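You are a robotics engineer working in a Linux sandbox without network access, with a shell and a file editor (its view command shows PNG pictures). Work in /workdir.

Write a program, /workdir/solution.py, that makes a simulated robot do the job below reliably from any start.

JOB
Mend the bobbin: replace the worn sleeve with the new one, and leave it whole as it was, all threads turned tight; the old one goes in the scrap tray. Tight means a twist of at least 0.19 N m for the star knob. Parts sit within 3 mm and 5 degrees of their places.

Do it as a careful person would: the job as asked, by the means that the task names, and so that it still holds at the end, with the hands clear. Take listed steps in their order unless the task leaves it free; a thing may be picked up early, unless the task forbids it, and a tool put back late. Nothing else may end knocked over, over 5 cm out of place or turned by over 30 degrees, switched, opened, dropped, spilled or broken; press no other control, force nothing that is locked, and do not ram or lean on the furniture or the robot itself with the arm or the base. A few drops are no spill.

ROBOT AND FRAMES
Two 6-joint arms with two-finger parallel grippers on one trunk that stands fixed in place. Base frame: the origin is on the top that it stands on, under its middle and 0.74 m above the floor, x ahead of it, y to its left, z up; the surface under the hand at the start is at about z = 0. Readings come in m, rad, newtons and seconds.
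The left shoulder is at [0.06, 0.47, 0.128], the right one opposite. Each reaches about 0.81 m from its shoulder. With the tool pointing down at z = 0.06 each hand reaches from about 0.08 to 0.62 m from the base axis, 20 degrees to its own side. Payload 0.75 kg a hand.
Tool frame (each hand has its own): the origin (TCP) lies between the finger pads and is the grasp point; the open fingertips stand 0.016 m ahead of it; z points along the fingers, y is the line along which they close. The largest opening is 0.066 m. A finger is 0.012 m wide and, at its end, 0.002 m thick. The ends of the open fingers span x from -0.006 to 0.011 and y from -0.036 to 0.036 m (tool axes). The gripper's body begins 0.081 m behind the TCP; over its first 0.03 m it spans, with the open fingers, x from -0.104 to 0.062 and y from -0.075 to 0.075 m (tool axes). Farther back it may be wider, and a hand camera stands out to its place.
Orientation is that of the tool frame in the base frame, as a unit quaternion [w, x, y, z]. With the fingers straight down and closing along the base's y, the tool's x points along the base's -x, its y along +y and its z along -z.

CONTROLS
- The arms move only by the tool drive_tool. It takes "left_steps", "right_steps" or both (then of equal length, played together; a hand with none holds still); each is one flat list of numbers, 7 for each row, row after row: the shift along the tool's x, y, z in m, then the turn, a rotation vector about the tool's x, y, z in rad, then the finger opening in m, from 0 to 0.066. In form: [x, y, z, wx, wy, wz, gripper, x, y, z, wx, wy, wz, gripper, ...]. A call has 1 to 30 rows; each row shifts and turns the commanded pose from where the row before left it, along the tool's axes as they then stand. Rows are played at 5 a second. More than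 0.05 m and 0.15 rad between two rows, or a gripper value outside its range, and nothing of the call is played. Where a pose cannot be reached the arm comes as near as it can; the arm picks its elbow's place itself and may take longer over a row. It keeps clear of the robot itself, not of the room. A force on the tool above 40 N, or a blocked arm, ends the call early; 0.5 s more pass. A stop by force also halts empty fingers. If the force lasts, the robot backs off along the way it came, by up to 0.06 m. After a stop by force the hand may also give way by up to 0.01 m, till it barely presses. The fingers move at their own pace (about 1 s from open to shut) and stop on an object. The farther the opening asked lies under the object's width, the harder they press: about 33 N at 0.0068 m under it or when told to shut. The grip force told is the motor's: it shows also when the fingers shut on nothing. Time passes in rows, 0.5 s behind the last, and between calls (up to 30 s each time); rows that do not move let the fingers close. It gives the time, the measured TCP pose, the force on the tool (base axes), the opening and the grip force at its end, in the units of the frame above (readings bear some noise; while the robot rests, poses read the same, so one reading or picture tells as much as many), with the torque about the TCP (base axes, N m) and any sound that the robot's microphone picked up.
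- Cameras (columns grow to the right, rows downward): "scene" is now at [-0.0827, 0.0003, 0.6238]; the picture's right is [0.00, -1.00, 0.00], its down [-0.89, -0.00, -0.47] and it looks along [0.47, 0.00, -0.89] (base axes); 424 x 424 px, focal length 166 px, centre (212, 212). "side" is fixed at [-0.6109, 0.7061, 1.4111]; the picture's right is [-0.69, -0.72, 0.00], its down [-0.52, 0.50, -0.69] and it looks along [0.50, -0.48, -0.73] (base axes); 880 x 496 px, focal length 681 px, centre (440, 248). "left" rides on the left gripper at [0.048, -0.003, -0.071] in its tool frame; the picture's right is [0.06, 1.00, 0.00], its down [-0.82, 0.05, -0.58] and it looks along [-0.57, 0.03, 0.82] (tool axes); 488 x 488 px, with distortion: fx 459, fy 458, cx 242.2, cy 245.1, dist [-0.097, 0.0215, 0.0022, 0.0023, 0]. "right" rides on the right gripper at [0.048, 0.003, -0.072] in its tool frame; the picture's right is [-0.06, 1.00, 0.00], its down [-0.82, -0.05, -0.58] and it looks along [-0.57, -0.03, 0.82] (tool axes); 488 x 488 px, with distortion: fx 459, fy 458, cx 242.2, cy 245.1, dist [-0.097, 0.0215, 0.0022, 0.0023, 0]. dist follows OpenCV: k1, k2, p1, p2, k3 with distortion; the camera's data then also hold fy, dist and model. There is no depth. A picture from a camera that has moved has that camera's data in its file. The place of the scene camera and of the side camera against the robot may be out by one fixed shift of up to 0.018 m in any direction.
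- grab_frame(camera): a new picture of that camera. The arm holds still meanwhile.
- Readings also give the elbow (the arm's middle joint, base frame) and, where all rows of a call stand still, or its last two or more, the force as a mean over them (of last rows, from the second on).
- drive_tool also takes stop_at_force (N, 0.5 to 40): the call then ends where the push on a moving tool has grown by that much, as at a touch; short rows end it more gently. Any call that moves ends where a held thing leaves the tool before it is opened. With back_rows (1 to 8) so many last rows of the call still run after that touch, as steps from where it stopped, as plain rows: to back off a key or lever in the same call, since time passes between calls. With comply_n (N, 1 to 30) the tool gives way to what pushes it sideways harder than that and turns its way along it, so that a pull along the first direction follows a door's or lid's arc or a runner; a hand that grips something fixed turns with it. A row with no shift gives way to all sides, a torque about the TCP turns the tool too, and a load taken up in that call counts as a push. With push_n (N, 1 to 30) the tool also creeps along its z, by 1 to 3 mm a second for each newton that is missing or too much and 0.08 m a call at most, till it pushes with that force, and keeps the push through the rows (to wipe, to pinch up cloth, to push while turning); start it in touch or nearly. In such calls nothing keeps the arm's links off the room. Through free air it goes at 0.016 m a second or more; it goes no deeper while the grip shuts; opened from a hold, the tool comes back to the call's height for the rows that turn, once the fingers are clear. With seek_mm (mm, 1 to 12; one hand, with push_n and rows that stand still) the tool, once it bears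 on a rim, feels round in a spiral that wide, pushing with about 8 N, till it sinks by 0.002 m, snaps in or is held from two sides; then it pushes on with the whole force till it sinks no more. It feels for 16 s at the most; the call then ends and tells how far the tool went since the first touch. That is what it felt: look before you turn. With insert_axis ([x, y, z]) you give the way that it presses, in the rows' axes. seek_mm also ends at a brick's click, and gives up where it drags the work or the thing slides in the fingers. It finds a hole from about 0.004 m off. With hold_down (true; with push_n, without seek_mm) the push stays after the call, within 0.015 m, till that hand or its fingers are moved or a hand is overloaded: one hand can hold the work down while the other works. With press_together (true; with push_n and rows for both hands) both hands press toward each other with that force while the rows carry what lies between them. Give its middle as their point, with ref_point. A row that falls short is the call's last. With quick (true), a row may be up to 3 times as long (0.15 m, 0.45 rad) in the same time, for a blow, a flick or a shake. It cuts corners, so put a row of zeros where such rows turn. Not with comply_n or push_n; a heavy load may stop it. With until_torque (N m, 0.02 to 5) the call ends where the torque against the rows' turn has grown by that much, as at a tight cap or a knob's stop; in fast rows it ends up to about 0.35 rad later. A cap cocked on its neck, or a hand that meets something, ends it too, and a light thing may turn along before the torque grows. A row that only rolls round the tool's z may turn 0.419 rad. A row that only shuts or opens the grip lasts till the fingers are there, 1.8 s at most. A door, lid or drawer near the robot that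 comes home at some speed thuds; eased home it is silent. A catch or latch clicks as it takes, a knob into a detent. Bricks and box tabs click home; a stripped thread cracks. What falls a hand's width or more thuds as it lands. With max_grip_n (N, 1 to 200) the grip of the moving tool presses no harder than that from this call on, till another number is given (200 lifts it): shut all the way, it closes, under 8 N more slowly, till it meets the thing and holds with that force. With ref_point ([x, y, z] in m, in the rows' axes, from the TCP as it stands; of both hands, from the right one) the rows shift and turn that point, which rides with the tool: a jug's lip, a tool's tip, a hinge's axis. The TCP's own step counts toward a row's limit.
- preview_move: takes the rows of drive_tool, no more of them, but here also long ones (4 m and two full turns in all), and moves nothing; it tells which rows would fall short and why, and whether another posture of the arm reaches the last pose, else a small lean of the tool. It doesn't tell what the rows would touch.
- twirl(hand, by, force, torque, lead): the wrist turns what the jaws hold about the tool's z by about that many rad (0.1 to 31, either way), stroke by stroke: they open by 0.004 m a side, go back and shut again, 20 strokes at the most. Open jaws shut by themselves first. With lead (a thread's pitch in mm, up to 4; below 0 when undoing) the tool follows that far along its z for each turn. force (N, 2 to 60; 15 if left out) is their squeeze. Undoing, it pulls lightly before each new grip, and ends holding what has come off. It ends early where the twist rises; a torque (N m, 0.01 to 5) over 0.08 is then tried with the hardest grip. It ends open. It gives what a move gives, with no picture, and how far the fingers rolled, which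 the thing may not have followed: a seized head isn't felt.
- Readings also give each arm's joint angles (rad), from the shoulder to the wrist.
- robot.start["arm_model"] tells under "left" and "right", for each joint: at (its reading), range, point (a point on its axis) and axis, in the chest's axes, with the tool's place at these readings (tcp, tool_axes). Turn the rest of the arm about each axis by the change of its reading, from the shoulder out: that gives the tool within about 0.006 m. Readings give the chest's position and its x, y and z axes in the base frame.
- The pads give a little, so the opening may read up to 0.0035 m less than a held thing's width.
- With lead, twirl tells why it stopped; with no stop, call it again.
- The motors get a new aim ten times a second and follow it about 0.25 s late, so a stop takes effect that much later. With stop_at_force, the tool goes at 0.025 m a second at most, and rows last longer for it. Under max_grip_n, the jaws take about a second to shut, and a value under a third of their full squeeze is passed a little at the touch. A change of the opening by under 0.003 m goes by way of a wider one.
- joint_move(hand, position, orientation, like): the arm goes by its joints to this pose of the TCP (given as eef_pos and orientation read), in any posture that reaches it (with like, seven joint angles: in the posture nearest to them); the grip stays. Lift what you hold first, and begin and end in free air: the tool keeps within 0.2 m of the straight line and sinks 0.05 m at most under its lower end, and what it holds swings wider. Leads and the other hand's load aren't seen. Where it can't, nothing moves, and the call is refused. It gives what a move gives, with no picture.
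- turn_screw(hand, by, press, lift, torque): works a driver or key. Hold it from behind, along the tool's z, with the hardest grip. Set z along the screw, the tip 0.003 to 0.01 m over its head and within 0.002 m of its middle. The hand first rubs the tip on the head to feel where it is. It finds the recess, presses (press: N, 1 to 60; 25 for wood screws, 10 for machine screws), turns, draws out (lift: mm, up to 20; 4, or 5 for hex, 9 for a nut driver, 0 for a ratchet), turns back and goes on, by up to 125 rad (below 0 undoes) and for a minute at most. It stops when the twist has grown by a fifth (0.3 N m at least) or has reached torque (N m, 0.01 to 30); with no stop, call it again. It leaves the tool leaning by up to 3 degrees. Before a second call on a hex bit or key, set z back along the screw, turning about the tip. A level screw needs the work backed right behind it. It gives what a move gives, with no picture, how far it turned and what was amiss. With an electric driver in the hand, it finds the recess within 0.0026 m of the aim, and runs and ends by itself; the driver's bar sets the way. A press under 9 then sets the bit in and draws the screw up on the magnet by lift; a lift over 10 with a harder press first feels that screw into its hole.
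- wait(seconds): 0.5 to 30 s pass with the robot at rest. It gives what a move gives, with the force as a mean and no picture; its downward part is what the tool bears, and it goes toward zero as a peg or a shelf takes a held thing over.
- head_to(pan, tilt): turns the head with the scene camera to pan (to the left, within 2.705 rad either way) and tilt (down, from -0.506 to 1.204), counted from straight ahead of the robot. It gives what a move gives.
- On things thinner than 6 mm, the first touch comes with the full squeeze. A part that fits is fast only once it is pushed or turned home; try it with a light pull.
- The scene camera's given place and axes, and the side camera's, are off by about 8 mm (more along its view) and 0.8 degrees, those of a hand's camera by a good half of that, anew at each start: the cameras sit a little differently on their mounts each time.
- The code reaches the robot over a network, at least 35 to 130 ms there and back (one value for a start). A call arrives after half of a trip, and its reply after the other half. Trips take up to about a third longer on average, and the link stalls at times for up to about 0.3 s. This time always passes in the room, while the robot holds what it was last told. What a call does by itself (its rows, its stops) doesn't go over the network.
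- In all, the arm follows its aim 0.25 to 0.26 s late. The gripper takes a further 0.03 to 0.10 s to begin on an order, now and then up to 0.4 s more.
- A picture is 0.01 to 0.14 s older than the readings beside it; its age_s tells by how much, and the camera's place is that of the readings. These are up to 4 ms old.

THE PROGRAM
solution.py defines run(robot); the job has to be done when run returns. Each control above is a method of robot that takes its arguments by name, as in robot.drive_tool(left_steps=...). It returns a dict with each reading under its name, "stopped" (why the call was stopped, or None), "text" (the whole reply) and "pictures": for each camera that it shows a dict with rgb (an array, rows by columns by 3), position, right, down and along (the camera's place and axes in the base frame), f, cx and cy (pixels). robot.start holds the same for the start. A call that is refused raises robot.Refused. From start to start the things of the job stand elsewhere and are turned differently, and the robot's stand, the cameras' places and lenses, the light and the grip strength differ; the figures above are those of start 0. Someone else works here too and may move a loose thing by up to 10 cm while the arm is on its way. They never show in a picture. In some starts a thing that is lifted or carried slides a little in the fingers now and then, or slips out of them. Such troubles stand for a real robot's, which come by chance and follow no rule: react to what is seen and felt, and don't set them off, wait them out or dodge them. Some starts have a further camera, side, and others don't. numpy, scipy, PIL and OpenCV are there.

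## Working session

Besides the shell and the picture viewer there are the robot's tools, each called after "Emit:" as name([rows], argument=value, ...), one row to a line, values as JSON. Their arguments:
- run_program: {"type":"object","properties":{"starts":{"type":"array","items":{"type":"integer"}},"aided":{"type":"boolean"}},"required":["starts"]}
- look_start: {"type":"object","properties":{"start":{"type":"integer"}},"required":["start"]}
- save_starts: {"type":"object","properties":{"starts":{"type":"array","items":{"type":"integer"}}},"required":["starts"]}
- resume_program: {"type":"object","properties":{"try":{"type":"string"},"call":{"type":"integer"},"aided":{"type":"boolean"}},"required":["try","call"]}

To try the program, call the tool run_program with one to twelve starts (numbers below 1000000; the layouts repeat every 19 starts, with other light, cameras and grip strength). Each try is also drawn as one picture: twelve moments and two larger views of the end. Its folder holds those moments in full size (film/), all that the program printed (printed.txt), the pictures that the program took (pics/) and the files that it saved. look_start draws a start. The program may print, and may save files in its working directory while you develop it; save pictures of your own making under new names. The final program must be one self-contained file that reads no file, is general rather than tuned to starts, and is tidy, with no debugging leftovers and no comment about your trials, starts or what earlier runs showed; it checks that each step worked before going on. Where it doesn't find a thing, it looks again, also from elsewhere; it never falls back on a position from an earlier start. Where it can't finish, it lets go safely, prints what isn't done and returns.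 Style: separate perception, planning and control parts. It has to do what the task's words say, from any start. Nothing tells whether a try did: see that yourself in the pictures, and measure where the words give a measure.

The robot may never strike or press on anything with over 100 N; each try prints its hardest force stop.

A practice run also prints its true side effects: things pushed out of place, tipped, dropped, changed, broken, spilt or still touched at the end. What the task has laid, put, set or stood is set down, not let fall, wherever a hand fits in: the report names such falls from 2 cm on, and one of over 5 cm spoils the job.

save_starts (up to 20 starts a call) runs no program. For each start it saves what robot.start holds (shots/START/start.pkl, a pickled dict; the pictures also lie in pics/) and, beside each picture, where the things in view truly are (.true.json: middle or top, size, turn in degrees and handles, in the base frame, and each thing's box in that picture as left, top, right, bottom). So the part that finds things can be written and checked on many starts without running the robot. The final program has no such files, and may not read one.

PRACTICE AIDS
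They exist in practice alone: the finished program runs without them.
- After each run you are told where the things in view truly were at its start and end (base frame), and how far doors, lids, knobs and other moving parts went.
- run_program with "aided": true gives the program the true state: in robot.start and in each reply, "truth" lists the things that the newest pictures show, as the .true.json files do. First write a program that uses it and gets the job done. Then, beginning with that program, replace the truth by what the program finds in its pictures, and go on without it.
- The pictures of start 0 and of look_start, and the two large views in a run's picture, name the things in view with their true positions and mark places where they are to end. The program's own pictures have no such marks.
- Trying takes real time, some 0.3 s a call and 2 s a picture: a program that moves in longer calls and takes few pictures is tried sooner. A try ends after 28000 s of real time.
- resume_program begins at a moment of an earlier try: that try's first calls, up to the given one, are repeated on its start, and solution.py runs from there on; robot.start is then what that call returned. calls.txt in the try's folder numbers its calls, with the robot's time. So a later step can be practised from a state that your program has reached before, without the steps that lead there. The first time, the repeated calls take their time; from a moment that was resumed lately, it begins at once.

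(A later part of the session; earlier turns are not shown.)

Emit:
run_program(starts=[0], aided=true)

```text
start 0: the program ran to its end; ended at 25 s after 23 calls; force stops 0; side effects: none; picture: runs/002_start0/film.png
truly, at the start (base frame, m): new sleeve middle [0.248, -0.271, 0.044], turned -35.0 degrees; star knob middle [0.215, -0.03, 0.135], turned -90.0 degrees; worn sleeve middle [0.215, -0.03, 0.074], turned -90.0 degrees; drum scrap top [0.215, 0.2, 0.004], turned -87.0 degrees; bobbin stand middle [0.215, -0.03, 0.067], turned -90.0 degrees; scrap tray middle [0.215, 0.2, 0.018], turned -87.0 degrees; leaflet middle [0.548, -0.406, 0.133], turned -87.0 degrees
truly, at the end (base frame, m): new sleeve middle [0.248, -0.271, 0.044], turned -35.0 degrees; star knob middle [0.215, -0.03, 0.135], turned -90.0 degrees; worn sleeve middle [0.215, -0.03, 0.074], turned -90.0 degrees; drum scrap top [0.215, 0.2, 0.004], turned -87.0 degrees; bobbin stand middle [0.215, -0.03, 0.067], turned -90.0 degrees; scrap tray middle [0.215, 0.2, 0.018], turned -87.0 degrees; leaflet middle [0.548, -0.406, 0.133], turned -87.0 degrees
 1.0, 0.002]
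right_force: [4.4, 1.2, 2.0]
right_ft_torque: [0.04, -0.23, -0.03]
right_opening: 0.066
right_grasp_force: 0.1
right_joint angles: [0.346, -0.497, 0.0, 1.901, 0.003, 1.737, 0.349]
right_elbow: [-0.025, -0.5027, 0.4236]
right joints allow a turn about the tool's z of: [2.618, -3.316]
chest position: [0.0001, 0.0001, 0.1281]
chest axes: [[1.0, 0.0, 0.0], [0.0, 1.0, 0.0], [0.0, 0.0, 1.0]]
head pan, tilt: [0.003, 1.087]
right cmd [ 0.25 -0.4   0.22] meas [ 0.2494 -0.3997  0.221 ] rot err [ 0.7  0.5 -0. ] None []
taken ['stopped', 'text', 'taken', 'truth', 'pictures']
right cmd [ 0.36 -0.45  0.22] meas [ 0.3564 -0.4499  0.2152] rot err [0.8 0.7 0.1] None []
right cmd [ 0.36 -0.3   0.22] meas [ 0.3579 -0.3021  0.2179] rot err [0.5 0.3 0. ] None []
right cmd [ 0.3  -0.3   0.27] meas [ 0.2992 -0.3011  0.2691] rot err [ 0.5 -0.3  0.1] None []
left cmd [0.33 0.25 0.27] meas [0.3309 0.2481 0.2675] rot err [0.2 0.3 0.1] None []
right cmd [ 0.215 -0.03   0.3  ] meas [ 0.2133 -0.0298  0.2992] rot err [-0.1 -0.3 -0.1] None []
right cmd [ 0.215 -0.03   0.25 ] meas [ 0.2151 -0.0258  0.2407] rot err [-1.4 -0.   0.1] None []
right cmd [ 0.215 -0.03   0.2  ] meas [ 0.2151 -0.0264  0.1914] rot err [-1.4 -0.1  0.2] None []
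right cmd [ 0.215 -0.03   0.18 ] meas [ 0.2149 -0.0278  0.1717] rot err [-1.4 -0.1  0.2] None []
[{'name': 'new sleeve', 'centre': [0.248, -0.271, 0.044], 'size': [0.055, 0.055, 0.088], 'yaw': -35.0, 'tilt': 0, 'foot_top_z': [0.0, 0.088]}, {'name': 'star knob', 'centre': [0.215, -0.03, 0.135], 'size': [0.054, 0.054, 0.032], 'yaw': -90.0, 'tilt': 0, 'foot_top_z': [0.119, 0.151]}, {'name': 'worn sleeve', 'centre': [0.215, -0.03, 0.074], 'size': [0.055, 0.055, 0.088], 'yaw': -90.0, 'tilt': 0, 'foot_top_z': [0.03, 0.118]}, {'name': 'drum scrap', 'top': [0.215, 0.2, 0.004], 'size': [0.144, 0.114], 'yaw': -87.0}, {'name': 'bobbin stand', 'centre': [0.215, -0.03, 0.067], 'size': [0.13, 0.1, 0.133], 'yaw': -90.0, 'tilt': 0, 'foot_top_z': [0.0, 0.133]}, {'name': 'scrap tray', 'centre': [0.215, 0.2, 0.018], 'size': [0.15, 0.12, 0.035], 'yaw': -87.0, 'tilt': 0, 'foot_top_z': [0.0, 0.035]}]
right cmd [ 0.215 -0.03   0.25 ] meas [ 0.2141 -0.0303  0.2502] rot err [-0.2 -0.5  0. ] None []
right cmd [ 0.248 -0.271  0.2  ] meas [ 0.2497 -0.2704  0.1985] rot err [-0.3 -0.2  0. ] None []
left cmd [0.215 0.1   0.2  ] meas [0.2161 0.1014 0.2055] rot err [-0.2 -0.8  0.4] None []
left cmd [0.215 0.06  0.14 ] meas [0.2165 0.0603 0.1458] rot err [-0.2 -0.6  0.4] None []
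```

```bash
cd /workdir; ls -R runs; cat runs/002_start0/calls.txt | cut -c1-200; head -c 2500 runs/002_start0/printed.txt
```

```text
runs:
002_start0

runs/002_start0:
calls.txt
film
film.png
pics
printed.txt
solution.py

runs/002_start0/film:
00_0s.png
01_0s.png
02_6s.png
03_6s.png
04_11s.png
05_11s.png
06_17s.png
07_17s.png
08_24s.png
09_24s.png
10_25s.png
11_25s.png

runs/002_start0/pics:
000_left.json
000_left.png
000_right.json
000_right.png
000_scene.json
000_scene.png
000_side.json
000_side.png
003_right.json
003_right.png
006_right.json
006_right.png
008_right.json
008_right.png
013_right.json
013_right.png
015_right.json
015_right.png
017_right.json
017_right.png
020_right.json
020_right.png
023_right.json
023_right.png
027_left.json
027_left.png
1 2.2 s drive_tool
2 4.0 s drive_tool
3 4.1 s grab_frame
4 5.7 s drive_tool
5 5.8 s grab_frame
6 7.6 s drive_tool
7 7.6 s grab_frame
8 9.4 s drive_tool
9 11.0 s drive_tool
10 13.6 s drive_tool
11 13.7 s grab_frame
12 14.7 s drive_tool
13 14.8 s grab_frame
14 15.8 s drive_tool
15 15.9 s grab_frame
16 16.6 s drive_tool
17 16.7 s grab_frame
18 17.9 s drive_tool
19 20.3 s drive_tool
20 20.4 s grab_frame
21 23.8 s drive_tool
22 25.0 s drive_tool
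23 25.1 s grab_frame
/workdir/runs/002_start0 ['.link', 'solution.py', 'printed.txt', 'pics'] 3.13.15 (main, Aug  5 2026, 12:25:43) [GCC 15.3.0]
['Refused', '_answer', '_n', 'start']
[{'name': 'new sleeve', 'centre': [0.248, -0.271, 0.044], 'size': [0.055, 0.055, 0.088], 'yaw': -35.0, 'tilt': 0, 'foot_top_z': [0.0, 0.088]}, {'name': 'star knob', 'centre': [0.215, -0.03, 0.135], 'size': [0.054, 0.054, 0.032], 'yaw': -90.0, 'tilt': 0, 'foot_top_z': [0.119, 0.151]}, {'name': 'worn sleeve', 'centre': [0.215, -0.03, 0.074], 'size': [0.055, 0.055, 0.088], 'yaw': -90.0, 'tilt': 0, 'foot_top_z': [0.03, 0.118]}, {'name': 'drum scrap', 'top': [0.215, 0.2, 0.004], 'size': [0.144, 0.114], 'yaw': -87.0}, {'name': 'bobbin stand', 'centre': [0.215, -0.03, 0.067], 'size': [0.13, 0.1, 0.133], 'yaw': -90.0, 'tilt': 0, 'foot_top_z': [0.0, 0.133]}, {'name': 'scrap tray', 'centre': [0.215, 0.2, 0.018], 'size': [0.15, 0.12, 0.035], 'yaw': -87.0, 'tilt': 0, 'foot_top_z': [0.0, 0.035]}, {'name': 'leaflet', 'centre': [0.548, -0.406, 0.133], 'size': [0.42, 0.193, 0.265], 'yaw': -87.0, 'tilt': 0, 'foot_top_z': [0.0, 0.265]}]
[[-0.80998082  0.          0.58645636]
 [ 0.          1.          0.        ]
 [-0.58645636  0.         -0.80998082]]
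right cmd [ 0.25 -0.4   0.27] meas [ 0.2533 -0.3996  0.2704] rot err [ 0.2 -0.1 -0.2] None []
time_s: 2.2
left_eef_pos: [0.3329, 0.1168, 0.2696]
left_orientation: [-0.005, 0.003, 1.0, 0.007]
left_force: [1.3, -1.3, 0.9]
left_ft_torque: [-0.01, -0.09, 0.02]
left_opening: 0.0661
left_grasp_force: 0.1
left_joint angles: [0.913, 0.358, 0.0, 0.939, 0.002, 1.862, 0.908]
left_elbow: [0.156, 0.347, 0.3881]
right_eef_pos: [0.2533, -0.3996, 0.2704]
right_orientation: [0.001, 0.002, 1.0, 0.002]
right_force: [4.4, 1.2, 2.0]
right_ft_torque: [0.04, -0.23, -0.03]
right_opening: 0.066
right_grasp_force: 0.1
right_joint angles: [0.346, -0.497, 0.0, 1.901, 0.003, 1.737, 0.349]
right_elbow: [-0.025, -0.5027, 0.4236]
right joints allow a turn about the tool's z of: [2.618, -3.316]
chest position: [0.0001, 0.0001, 0.1281]
chest axes: [[1.0, 0.0, 0.0], [0.0, 1.0, 0.0], [0.0, 0.0, 1.0]]
head pan, tilt: [0.003, 1.087]
right cmd [ 0.25 -0.4   0.22] meas [ 0.2494 -0.3997  0.221 ] rot err [ 0.7  0.5 -0. ] None []
taken ['stopped', 'text', 'taken', 'truth', 'pictures']
right cmd [ 0.36 -0.45  0.22] meas [ 0.3564 -0.4499  0.2152] rot err [0.8 0.7 0.1] None []
right cmd [ 0.36 -0.3   0.22] meas [ 0.3579 -0.3021  0.2179] rot err [0.5 0.3 0. ] None []
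right cmd [ 0.3  -0.3   0.27] meas [ 0.2992 -0
```

View /workdir/runs/002_start0/film.png

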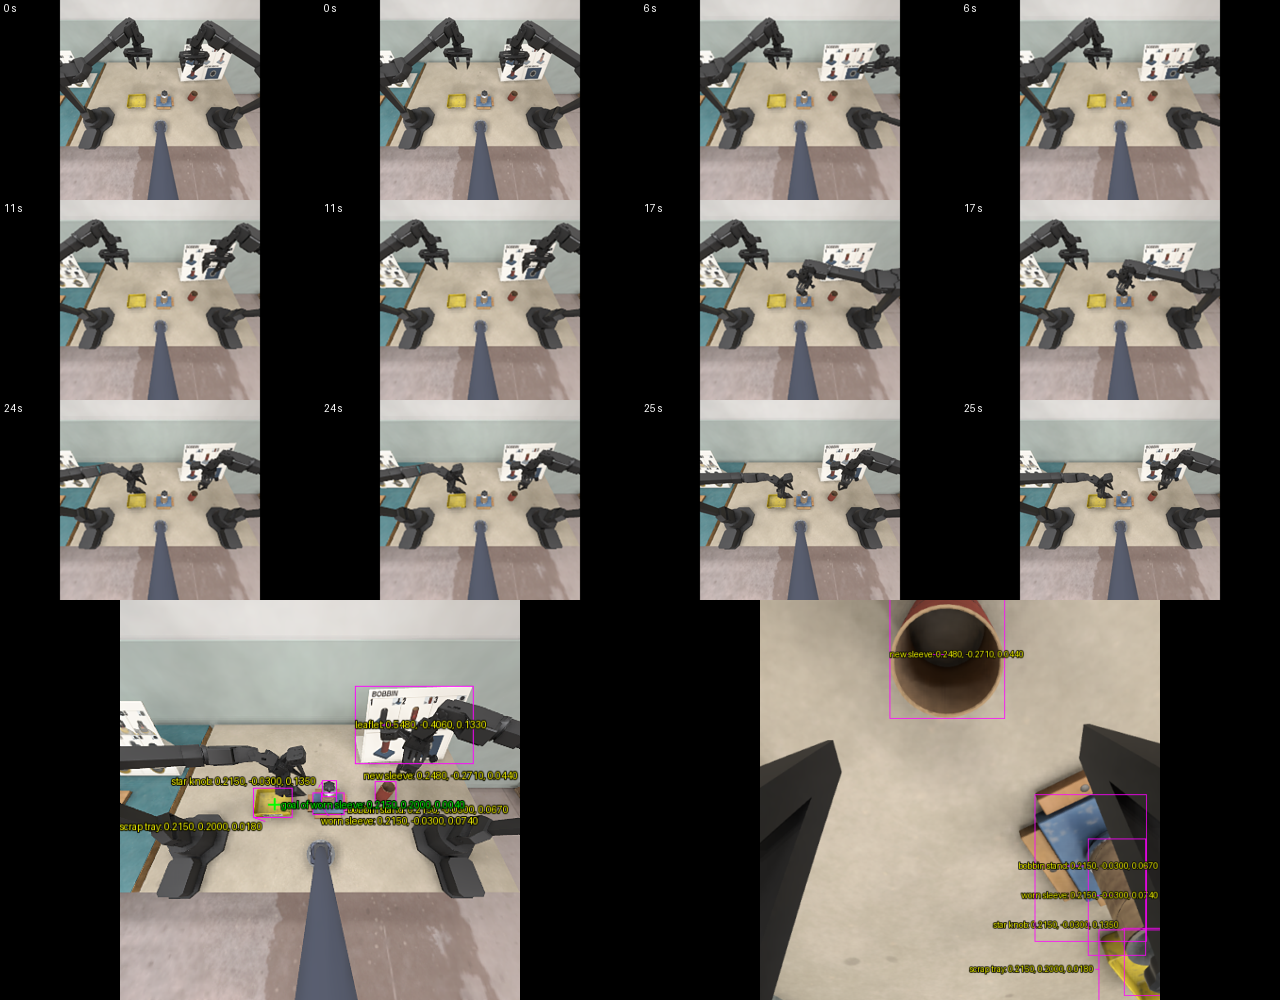

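```bash
cd /workdir; cat > dev/mont.py <<'EOF'
import sys, cv2, numpy as np, os
# usage: mont.py out cols scale files...
out=sys.argv[1]; cols=int(sys.argv[2]); sc=float(sys.argv[3]); fs=sys.argv[4:]
ims=[]
for f in fs:
    im=cv2.imread(f)
    s=int(488*sc)
    k=s/max(im.shape[:2])
    im=cv2.resize(im,None,fx=k,fy=k,interpolation=cv2.INTER_CUBIC if k>1 else cv2.INTER_AREA)
    c=np.zeros((s,s,3),np.uint8); c[:min(s,im.shape[0]),:min(s,im.shape[1])]=im[:s,:s]
    t='/'.join(f.replace('/pics','').replace('runs/','').split('/')[-2:]).replace('.png','')
    cv2.putText(c,t,(3,12),0,0.4,(0,255,255),1)
    ims.append(c)
while len(ims)%cols: ims.append(np.zeros_like(ims[0]))
cv2.imwrite(out,np.vstack([np.hstack(ims[i:i+cols]) for i in range(0,len(ims),cols)]))
EOF
python3 dev/mont.py pics/m.png 3 1.2 runs/002_start0/pics/{003,006,008,013,015,017,020,023}_right.png runs/002_start0/pics/027_left.png
```

```text
(no output)
```

View /workdir/pics/m.png

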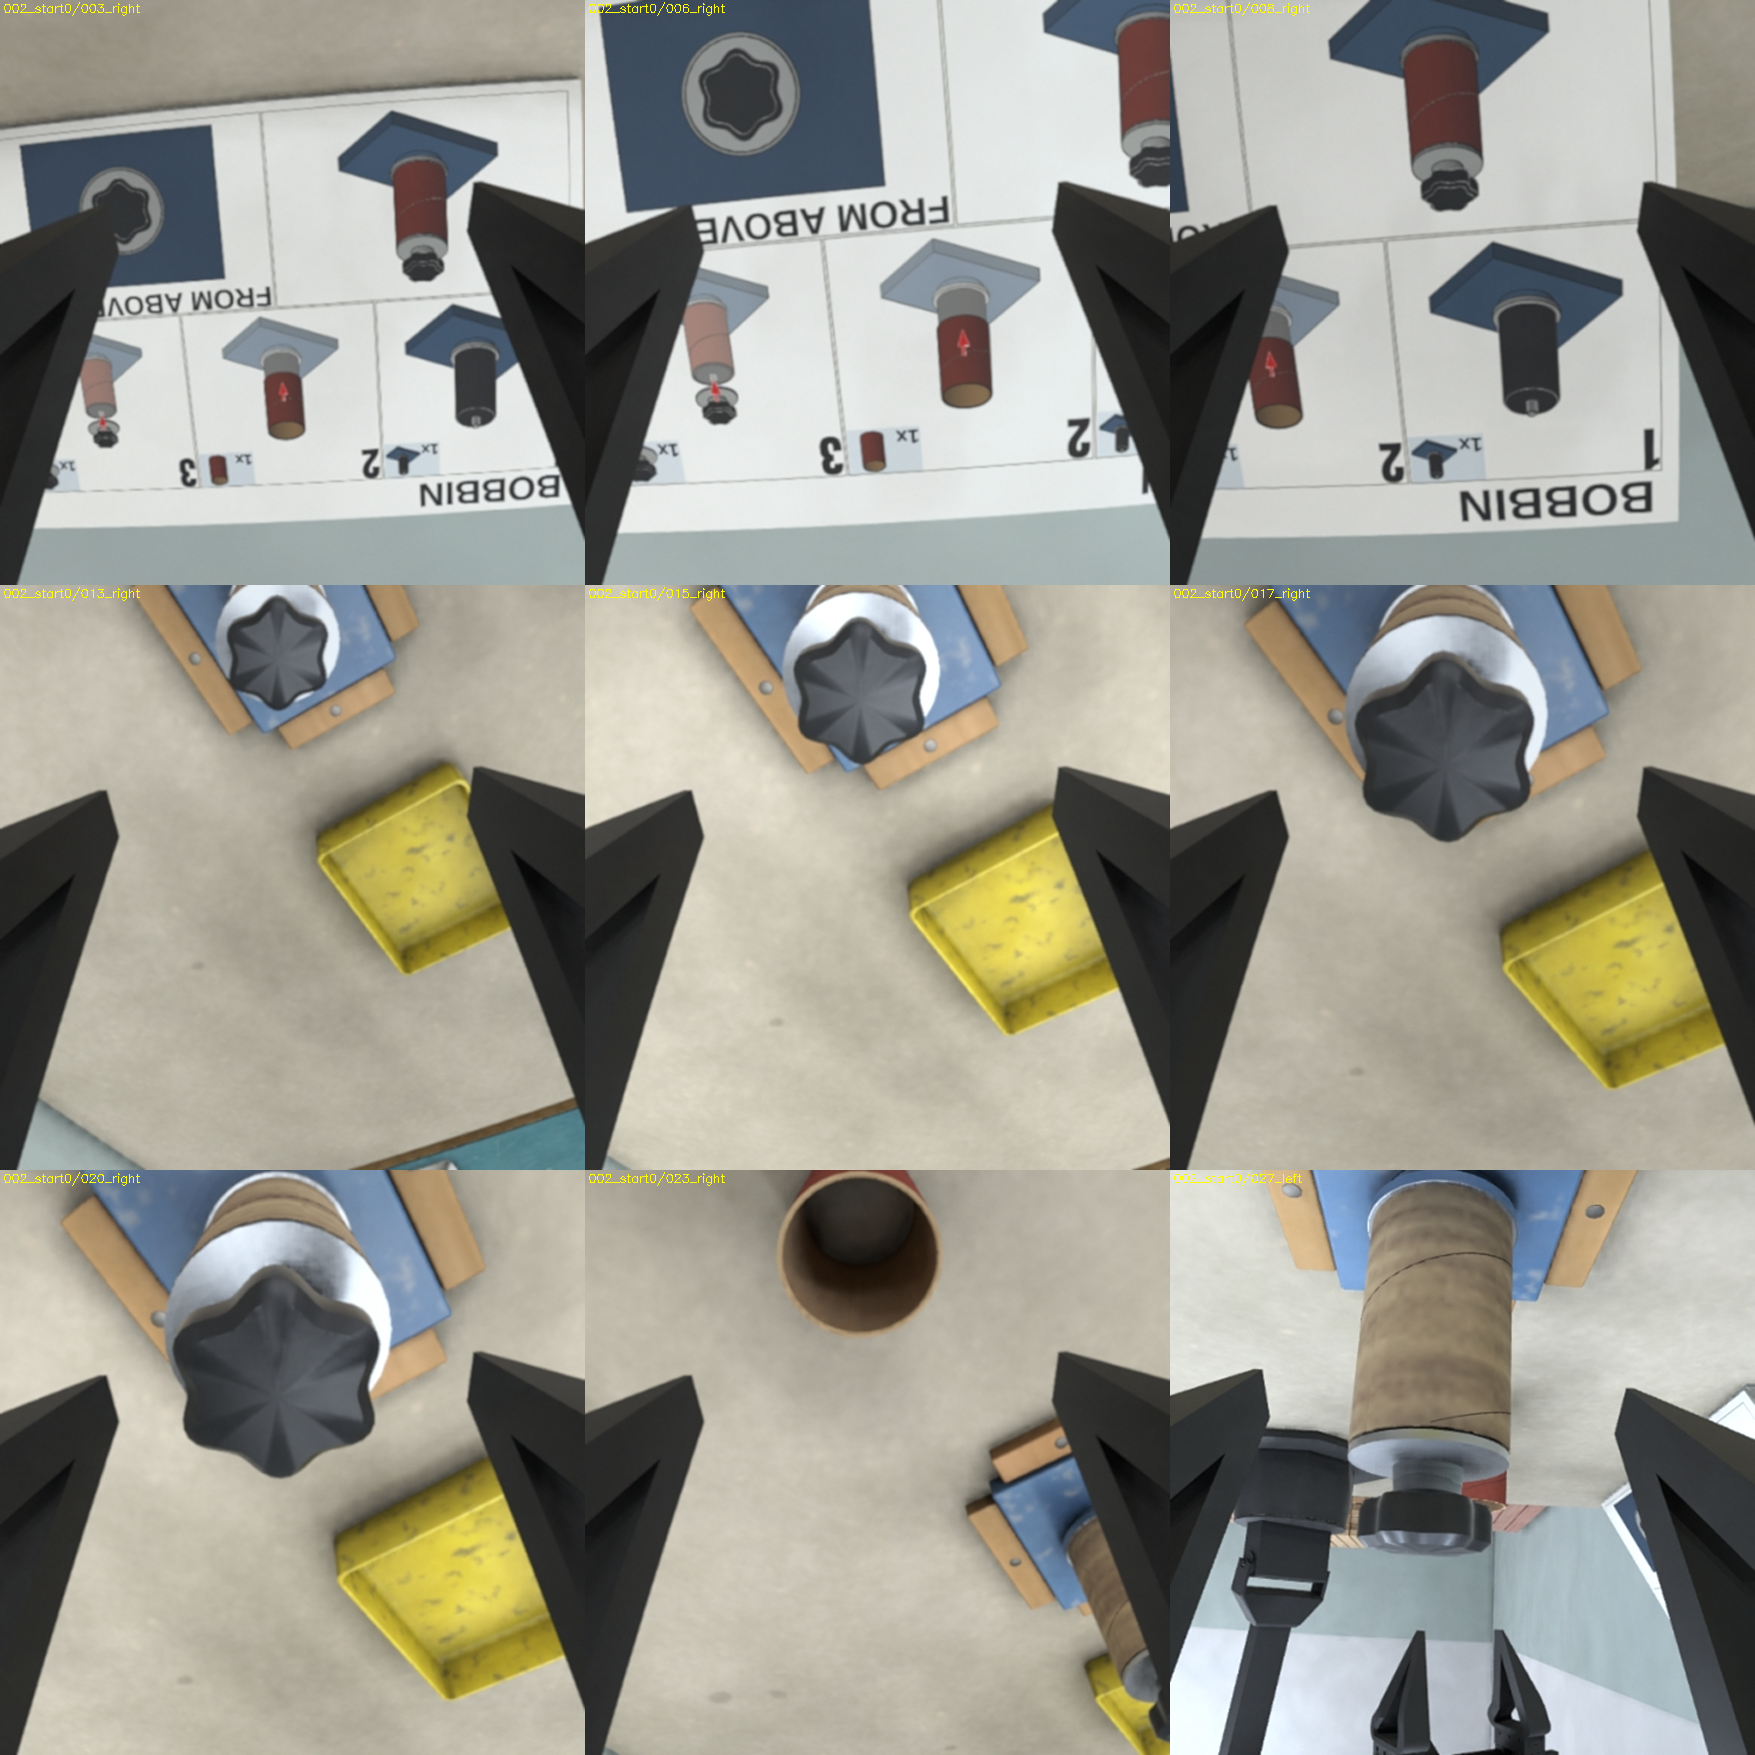

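```bash
cd /workdir; cat > dev/ex.py <<'EOF'
import numpy as np, cv2, pickle, os, sys
from scipy.spatial.transform import Rotation as Rot
np.set_printoptions(precision=4,suppress=True,linewidth=160)
def quat(q): return Rot.from_quat([q[1],q[2],q[3],q[0]]).as_matrix()
def pose(r,h): return np.array(r[h+'_eef_pos']), quat(r[h+'_orientation'])
D=np.diag([-1.,1,-1])
Rz=lambda a: Rot.from_euler('z',a,degrees=True).as_matrix()
Ry=lambda a: Rot.from_euler('y',a,degrees=True).as_matrix()
SH={'left':np.array([0.06,0.47]),'right':np.array([0.06,-0.47])}
def radial(h,p):
    d=np.array(p[:2])-SH[h]; return np.degrees(np.arctan2(d[1],d[0]))
def ori(az,tilt=0,roll=0): return Rz(az)@Ry(-tilt)@D@Rz(roll)
def rows(p0,R0,p1,R1,g,step=0.03):
    rv=Rot.from_matrix(R0.T@R1).as_rotvec()
    n=int(max(1,np.ceil(np.linalg.norm(p1-p0)/step),np.ceil(np.linalg.norm(rv)/0.12)))
    out=[];R=R0
    for i in range(n):
        out+= list(R.T@(p1-p0)/n)+list(rv/n)+[g]
        R=R@Rot.from_rotvec(rv/n).as_matrix()
    return [float(v) for v in out]
class X:
    def __init__(s,robot):
        s.robot=robot; s.r=robot.start
        s.cmd={h:pose(s.r,h) for h in ('left','right')}
        s.g={h:min(0.066,s.r[h+'_opening']) if s.r[h+'_grasp_force']<2 else 0.0 for h in ('left','right')}
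        s.log=[]
    def rep(s,h,tag=''):
        r=s.r; pm,Rm=pose(r,h); p,R=s.cmd[h]
        print(tag,h,'t',r['time_s'],'cmd',p,'err mm',((pm-p)*1e3).round(1),'rot',np.degrees(Rot.from_matrix(Rm@R.T).as_rotvec()).round(1),'F',r[h+'_force'],'T',r[h+'_ft_torque'],'op',r[h+'_opening'],r[h+'_grasp_force'],r['stopped'])
        known=('time_s','left','right','chest','head')
        for l in r['text'].split('\n'):
            if not l.startswith(known): print('    >>',l)
    def go(s,h,p=None,R=None,g=None,step=0.03,**kw):
        p=s.cmd[h][0] if p is None else np.array(p,float)
        R=s.cmd[h][1] if R is None else R
        if g is not None: s.g[h]=g
        rr=rows(*s.cmd[h],p,R,s.g[h],step)
        for i in range(0,len(rr),210):
            s.r=s.robot.drive_tool(**{h+'_steps':rr[i:i+210]},**kw)
            if s.r['stopped']: break
        s.cmd[h]=(p,R)
        s.rep(h)
        if s.r['stopped']: s.sync(h)
        return s.r
    def by(s,h,d,**kw): return s.go(h,s.cmd[h][0]+np.array(d),**kw)
    def sync(s,h): s.cmd[h]=pose(s.r,h)
    def pic(s,c,tag=''):
        f=s.robot.grab_frame(camera=c)
        s.log.append(dict(tag=tag,cam=c,pic=f['pictures'][c],truth=f.get('truth'),r={k:v for k,v in s.r.items() if k not in('pictures','arm_model')},cmd=dict(s.cmd)))
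        pickle.dump(s.log,open('log.pkl','wb'))
        return f
    def truth(s,*names):
        for t in s.r.get('truth') or []:
            if t['name'] in names: print('      truth',t['name'],t.get('centre'),t['yaw'],t['tilt'])
    def twirl(s,h,**kw):
        s.r=s.robot.twirl(hand=h,**kw); s.rep(h,'twirl'); s.sync(h); return s.r
EOF
cat > solution.py <<'EOF'
import sys; sys.path.insert(0,'/workdir/dev')
from ex import *
def run(robot):
    x=X(robot)
    x.go('left',[0.33,0.25,0.27],D)
    x.go('left',[0.215,0.12,0.2],ori(-90,40))
    x.go('left',[0.215,0.08,0.14],ori(-90,40))
    x.go('right',[0.215,-0.03,0.25],ori(60))
    x.go('right',[0.217,-0.033,0.18])
    x.pic('right')
    x.go('right',[0.217,-0.033,0.153])
    x.pic('right');x.pic('left')
    for i in range(4):
        r=x.twirl('right',by=-6.28,lead=-1.5,force=20)
        print(r['text'])
        x.truth('star knob')
        x.pic('right');x.pic('left')
        if r['right_grasp_force']>3: break
    x.by('right',[0,0,0.04],g=0 if r['right_grasp_force']>3 else 0.066)
    x.pic('right');x.pic('left')
EOF
```

```text
(no output)
```

Emit:
run_program(starts=[0], aided=true)

```text
start 0: the program ran to its end; ended at 239 s after 24 calls; force stops 0; side effects: none; picture: runs/003_start0/film.png
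truly, at the start (base frame, m): new sleeve middle [0.248, -0.271, 0.044], turned -35.0 degrees; star knob middle [0.215, -0.03, 0.135], turned -90.0 degrees; worn sleeve middle [0.215, -0.03, 0.074], turned -90.0 degrees; drum scrap top [0.215, 0.2, 0.004], turned -87.0 degrees; bobbin stand middle [0.215, -0.03, 0.067], turned -90.0 degrees; scrap tray middle [0.215, 0.2, 0.018], turned -87.0 degrees; leaflet middle [0.548, -0.406, 0.133], turned -87.0 degrees
truly, at the end (base frame, m): new sleeve middle [0.248, -0.271, 0.044], turned -35.0 degrees; star knob middle [0.214, -0.031, 0.139], turned 8.0 degrees; worn sleeve middle [0.214, -0.031, 0.074], turned -90.0 degrees; drum scrap top [0.215, 0.2, 0.004], turned -87.0 degrees; bobbin stand middle [0.214, -0.031, 0.067], turned -90.0 degrees; scrap tray middle [0.215, 0.2, 0.018], turned -87.0 degrees
: [0.003, 1.087]
fingers rolled: -6.283
strokes: 3
      truth star knob [0.214, -0.031, 0.138] -84.0 0
twirl right t 175.6 cmd [ 0.2159 -0.0298  0.1537] err mm [-1.2  0.3 -3.7] rot [-0.8 -0.8 29.7] F [-0.6, 0.1, 0.3] T [-0.03, 0.11, -0.13] op 0.0657 0.1 None
    >> fingers rolled: -1.344
    >> strokes: 3
time_s: 175.6
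left_eef_pos: [0.2145, 0.0811, 0.1418]
left_orientation: [0.244, 0.665, 0.664, -0.24]
left_force: [0.1, -1.1, -0.8]
left_mean force: [-0.1, 0.01, -0.14]
left_ft_torque: [0.0, 0.0, -0.03]
left_opening: 0.0661
left_grasp_force: 0.1
left_joint angles: [1.037, -0.079, 0.0, 2.124, 0.646, 0.565, -0.993]
left_elbow: [0.0776, 0.4413, 0.4329]
right_eef_pos: [0.2147, -0.0295, 0.15]
right_orientation: [0.016, 0.838, 0.545, 0.012]
right_force: [-0.6, 0.1, 0.3]
right_mean force: [0.23, 0.7, 0.79]
right_ft_torque: [-0.03, 0.11, -0.13]
right_opening: 0.0657
right_grasp_force: 0.1
right_joint angles: [1.25, 0.389, 0.0, 1.295, -0.04, 1.459, -3.042]
right_elbow: [0.1108, -0.3117, 0.3829]
chest position: [0.0001, 0.0001, 0.1281]
chest axes: [[1.0, 0.0, 0.0], [0.0, 1.0, 0.0], [0.0, 0.0, 1.0]]
head pan, tilt: [0.003, 1.087]
fingers rolled: -1.344
strokes: 3
      truth star knob [0.214, -0.031, 0.138] -9.0 0
twirl right t 237.1 cmd [ 0.2147 -0.0295  0.15  ] err mm [ 0.5 -0.4 -0.8] rot [  1.   -1.2 -27.1] F [0.9, 1.5, 0.7] T [-0.02, 0.08, -0.03] op 0.0662 0.3 None
    >> fingers rolled: -0.332
    >> strokes: 3
time_s: 237.1
left_eef_pos: [0.2145, 0.0811, 0.1418]
left_orientation: [0.244, 0.665, 0.664, -0.24]
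left_force: [0.1, 0.2, -0.1]
left_mean force: [0.09, -0.07, -0.09]
left_ft_torque: [0.0, -0.01, -0.03]
left_opening: 0.0661
left_grasp_force: 0.0
left_joint angles: [1.037, -0.079, 0.0, 2.124, 0.646, 0.565, -0.993]
left_elbow: [0.0776, 0.4413, 0.4329]
right_eef_pos: [0.2152, -0.0299, 0.1492]
right_orientation: [0.017, 0.942, 0.333, 0.021]
right_force: [0.9, 1.5, 0.7]
right_mean force: [1.57, 5.28, 2.32]
right_ft_torque: [-0.02, 0.08, -0.03]
right_opening: 0.0662
right_grasp_force: 0.3
right_joint angles: [1.255, 0.389, 0.0, 1.297, -0.054, 1.457, -2.562]
right_elbow: [0.1108, -0.3117, 0.3829]
chest position: [0.0001, 0.0001, 0.1281]
chest axes: [[1.0, 0.0, 0.0], [0.0, 1.0, 0.0], [0.0, 0.0, 1.0]]
head pan, tilt: [0.003, 1.087]
fingers rolled: -0.332
strokes: 3
      truth star knob [0.214, -0.031, 0.139] 8.0 0
 right t 238.3 cmd [ 0.2152 -0.0299  0.1892] err mm [ 0.  -0.4 -7.2] rot [-0.7  0.2 -0. ] F [-0.5, -2.4, -4.9] T [0.19, -0.03, 0.0] op 0.0662 0.2 None
```

```bash
cd /workdir; grep -v -E '^(left_|chest|head|time_s|right_|fingers|strokes)' runs/003_start0/printed.txt; grep -E 'right_joint|right joints' runs/003_start0/printed.txt; ls runs/003_start0/pics/*.png | tr '\n' ' '; python3 dev/mont.py pics/m.png 4 0.8 $(ls runs/003_start0/pics/*.png | tail -n +6)
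```

```text
 left t 1.6 cmd [0.33 0.25 0.27] err mm [ 0.5 -2.2 -1. ] rot [0.3 0.3 0.2] F [8.1, -7.0, 6.3] T [0.11, 0.17, 0.03] op 0.0661 0.0 None
 left t 5.2 cmd [0.215 0.12  0.2  ] err mm [1.1 0.8 5.4] rot [-0.4 -0.8  0.2] F [1.8, -0.3, 3.0] T [0.17, 0.04, -0.13] op 0.0661 0.1 None
 left t 6.4 cmd [0.215 0.08  0.14 ] err mm [0.6 0.3 5.4] rot [-0.5 -0.6  0.1] F [1.0, -0.4, 3.7] T [0.16, 0.07, -0.13] op 0.0661 0.1 None
 right t 8.8 cmd [ 0.215 -0.03   0.25 ] err mm [-0.7 -1.6 -0.4] rot [-0.2 -0.3 -0.1] F [-3.4, -10.9, -6.2] T [0.2, 0.02, -0.01] op 0.066 0.1 None
 right t 10.0 cmd [ 0.217 -0.033  0.18 ] err mm [ 1.1  1.  -8.5] rot [-1.3  0.   0. ] F [3.4, 12.6, 2.0] T [-0.2, -0.02, -0.01] op 0.066 0.0 None
 right t 10.8 cmd [ 0.217 -0.033  0.153] err mm [ 0.9  0.9 -4.2] rot [-0.7 -0.1  0.1] F [2.1, 8.5, 1.4] T [-0.21, -0.02, -0.05] op 0.066 0.1 None
twirl right t 80.1 cmd [ 0.217 -0.033  0.153] err mm [-0.6  3.3 -2. ] rot [ -1.2   0.8 157.1] F [-0.6, 0.6, -0.6] T [0.13, 0.02, -0.01] op 0.0655 0.1 None
    >> fingers rolled: -6.283
    >> strokes: 7
      truth star knob [0.214, -0.031, 0.137] -89.0 0
twirl right t 115.4 cmd [ 0.2164 -0.0297  0.151 ] err mm [-0.5 -0.1  2.7] rot [-0.1 -0.1 -0.7] F [-0.5, 0.1, -0.6] T [0.14, 0.01, 0.01] op 0.0597 0.1 None
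    >> fingers rolled: -6.283
    >> strokes: 3
      truth star knob [0.214, -0.031, 0.138] -84.0 0
twirl right t 175.6 cmd [ 0.2159 -0.0298  0.1537] err mm [-1.2  0.3 -3.7] rot [-0.8 -0.8 29.7] F [-0.6, 0.1, 0.3] T [-0.03, 0.11, -0.13] op 0.0657 0.1 None
    >> fingers rolled: -1.344
    >> strokes: 3
      truth star knob [0.214, -0.031, 0.138] -9.0 0
twirl right t 237.1 cmd [ 0.2147 -0.0295  0.15  ] err mm [ 0.5 -0.4 -0.8] rot [  1.   -1.2 -27.1] F [0.9, 1.5, 0.7] T [-0.02, 0.08, -0.03] op 0.0662 0.3 None
    >> fingers rolled: -0.332
    >> strokes: 3
      truth star knob [0.214, -0.031, 0.139] 8.0 0
 right t 238.3 cmd [ 0.2152 -0.0299  0.1892] err mm [ 0.  -0.4 -7.2] rot [-0.7  0.2 -0. ] F [-0.5, -2.4, -4.9] T [0.19, -0.03, 0.0] op 0.0662 0.2 None
right_joint angles: [1.236, 0.394, 0.0, 1.279, -0.016, 1.475, -2.553]
right_joint angles: [1.239, 0.393, 0.0, 1.274, -0.021, 1.482, -2.538]
right_joint angles: [1.25, 0.389, 0.0, 1.295, -0.04, 1.459, -3.042]
right_joint angles: [1.255, 0.389, 0.0, 1.297, -0.054, 1.457, -2.562]
runs/003_start0/pics/000_left.png runs/003_start0/pics/000_right.png runs/003_start0/pics/000_scene.png runs/003_start0/pics/000_side.png runs/003_start0/pics/007_right.png runs/003_start0/pics/010_right.png runs/003_start0/pics/011_left.png runs/003_start0/pics/014_right.png runs/003_start0/pics/015_left.png runs/003_start0/pics/018_right.png runs/003_start0/pics/019_left.png runs/003_start0/pics/022_right.png runs/003_start0/pics/023_left.png runs/003_start0/pics/026_right.png runs/003_start0/pics/027_left.png runs/003_start0/pics/029_right.png runs/003_start0/pics/030_left.png 
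```

View /workdir/pics/m.png

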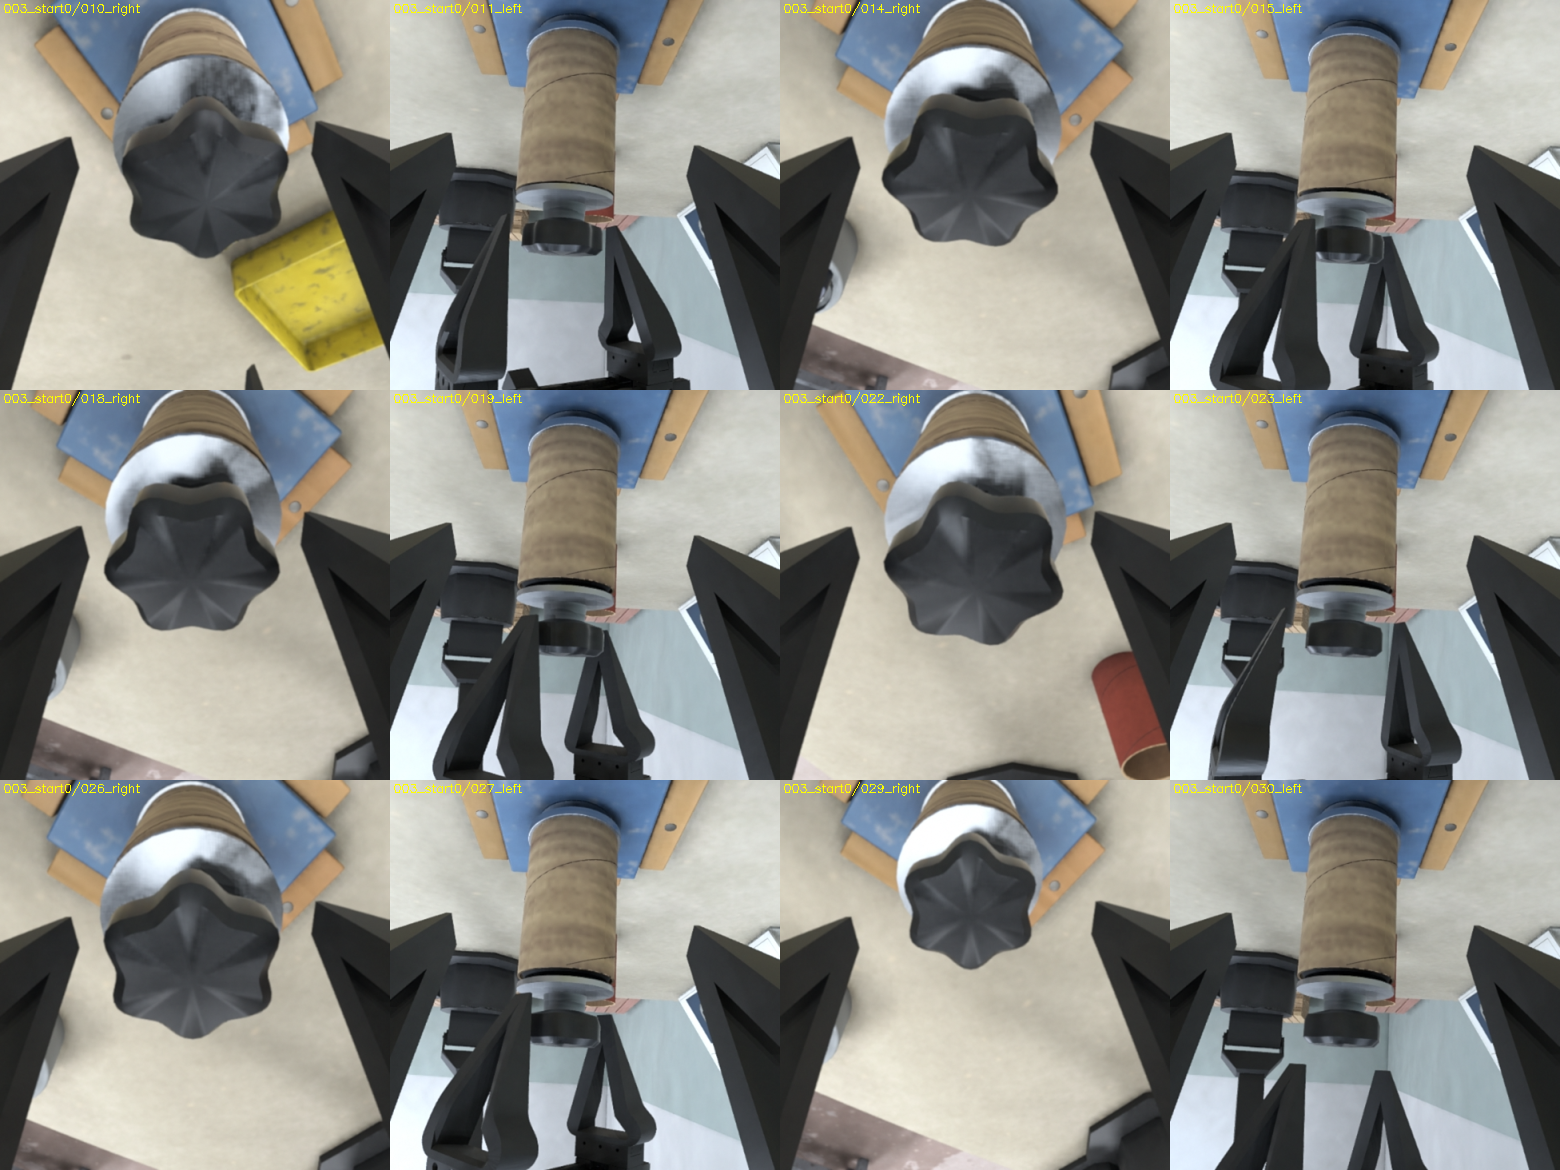

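```bash
cd /workdir; cat > dev/geo0.py <<'EOF'
import numpy as np, cv2, json
def load(f):
    d=json.load(open(f.replace('.png','.json'))); d['rgb']=cv2.imread(f)[:,:,::-1].copy(); return d
def und(d):
    K=np.array([[d['f'],0,d['cx']],[0,d.get('fy',d['f']),d['cy']],[0,0,1]])
    return cv2.undistort(d['rgb'],K,np.array(d['dist'])),K
if __name__=='__main__':
    o=[]
    for f in ['runs/002_start0/pics/027_left.png','runs/002_start0/pics/020_right.png']:
        d=load(f); print({k:v for k,v in d.items() if k!='rgb'})
        im,K=und(d)
        c=im[0:340,90:350] if 'left' in f else im[0:340,40:420]
        c=cv2.resize(c,None,fx=3,fy=3,interpolation=cv2.INTER_CUBIC)
        c=(255*(c/255.)**0.7).astype(np.uint8)
        o.append(c)
    cv2.imwrite('pics/m.png',np.hstack(o)[:,:,::-1])
EOF
python3 dev/geo0.py
```

```text
{'position': [0.2129, 0.1415, 0.1716], 'right': [0.9982, 0.0554, -0.0259], 'down': [0.0403, -0.2766, 0.9602], 'along': [0.046, -0.9594, -0.2783], 'f': 459.0, 'cx': 242.2, 'cy': 245.1, 'fy': 458.0, 'dist': [-0.097, 0.0215, 0.0022, 0.0023, 0], 'model': 'radial', 'age_s': 0.034}
{'position': [0.1881, -0.0659, 0.244], 'right': [-0.8371, 0.5469, -0.0163], 'down': [0.4459, 0.6991, 0.5589], 'along': [0.3171, 0.4605, -0.8291], 'f': 459.0, 'cx': 242.2, 'cy': 245.1, 'fy': 458.0, 'dist': [-0.097, 0.0215, 0.0022, 0.0023, 0], 'model': 'radial', 'age_s': 0.045}
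```

View /workdir/pics/m.png

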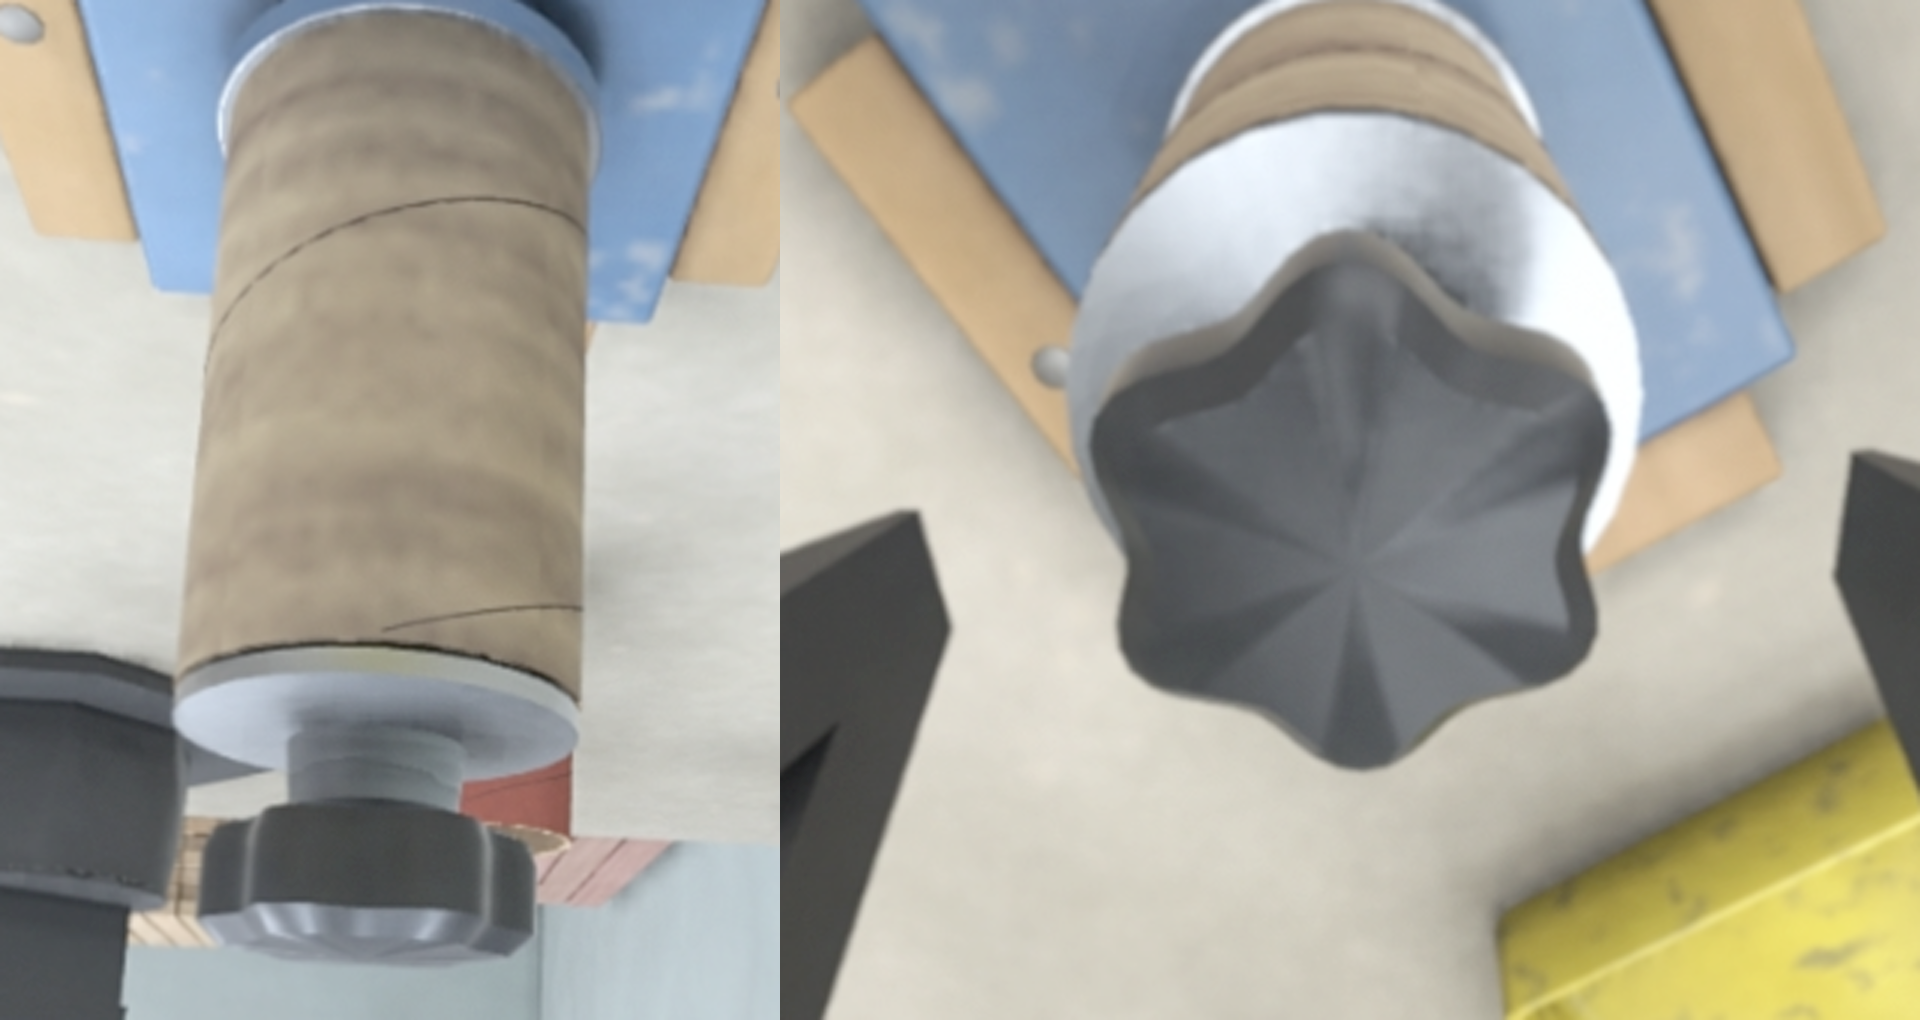

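```bash
cd /workdir; cat > solution.py <<'EOF'
import sys; sys.path.insert(0,'/workdir/dev')
from ex import *
def run(robot):
    x=X(robot)
    x.go('left',[0.33,0.25,0.27],D)
    x.go('left',[0.215,0.12,0.2],ori(-90,40))
    x.go('left',[0.215,0.08,0.14],ori(-90,40))
    x.go('right',[0.215,-0.03,0.25],ori(60,0,0))
    x.go('right',R=ori(60,0,120))
    x.go('right',[0.217,-0.033,0.18])
    x.pic('right')
    x.go('right',[0.216,-0.033,0.151])
    x.pic('right');x.pic('left')
    h='right'
    def roll(a,dz,g,**kw):
        n=int(np.ceil(abs(a)/0.3))
        x.r=robot.drive_tool(right_steps=[0,0,dz/n,0,0,a/n,g]*n,**kw)
        p,R=x.cmd[h]; x.cmd[h]=(p+R[:,2]*dz,R@Rz(np.degrees(a)))
        x.rep(h,'roll'); print('      j7',x.r['right_joint angles'][6]); x.truth('star knob','bobbin stand')
    A=np.radians(240)
    for i in range(9):
        x.go(h,g=0.0,max_grip_n=25)
        roll(-A,-0.001,0.0)
        x.pic('left')
        if i>=3:
            x.by(h,[0,0,0.008],step=0.002); x.truth('star knob','bobbin stand')
            z=[t for t in x.r['truth'] if t['name']=='star knob'][0]['centre'][2]
            x.pic('left')
            x.by(h,[0,0,-0.008],step=0.002); x.truth('star knob','bobbin stand')
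        x.go(h,g=0.066)
        roll(A,0,0.066)
EOF
```

```text
(no output)
```

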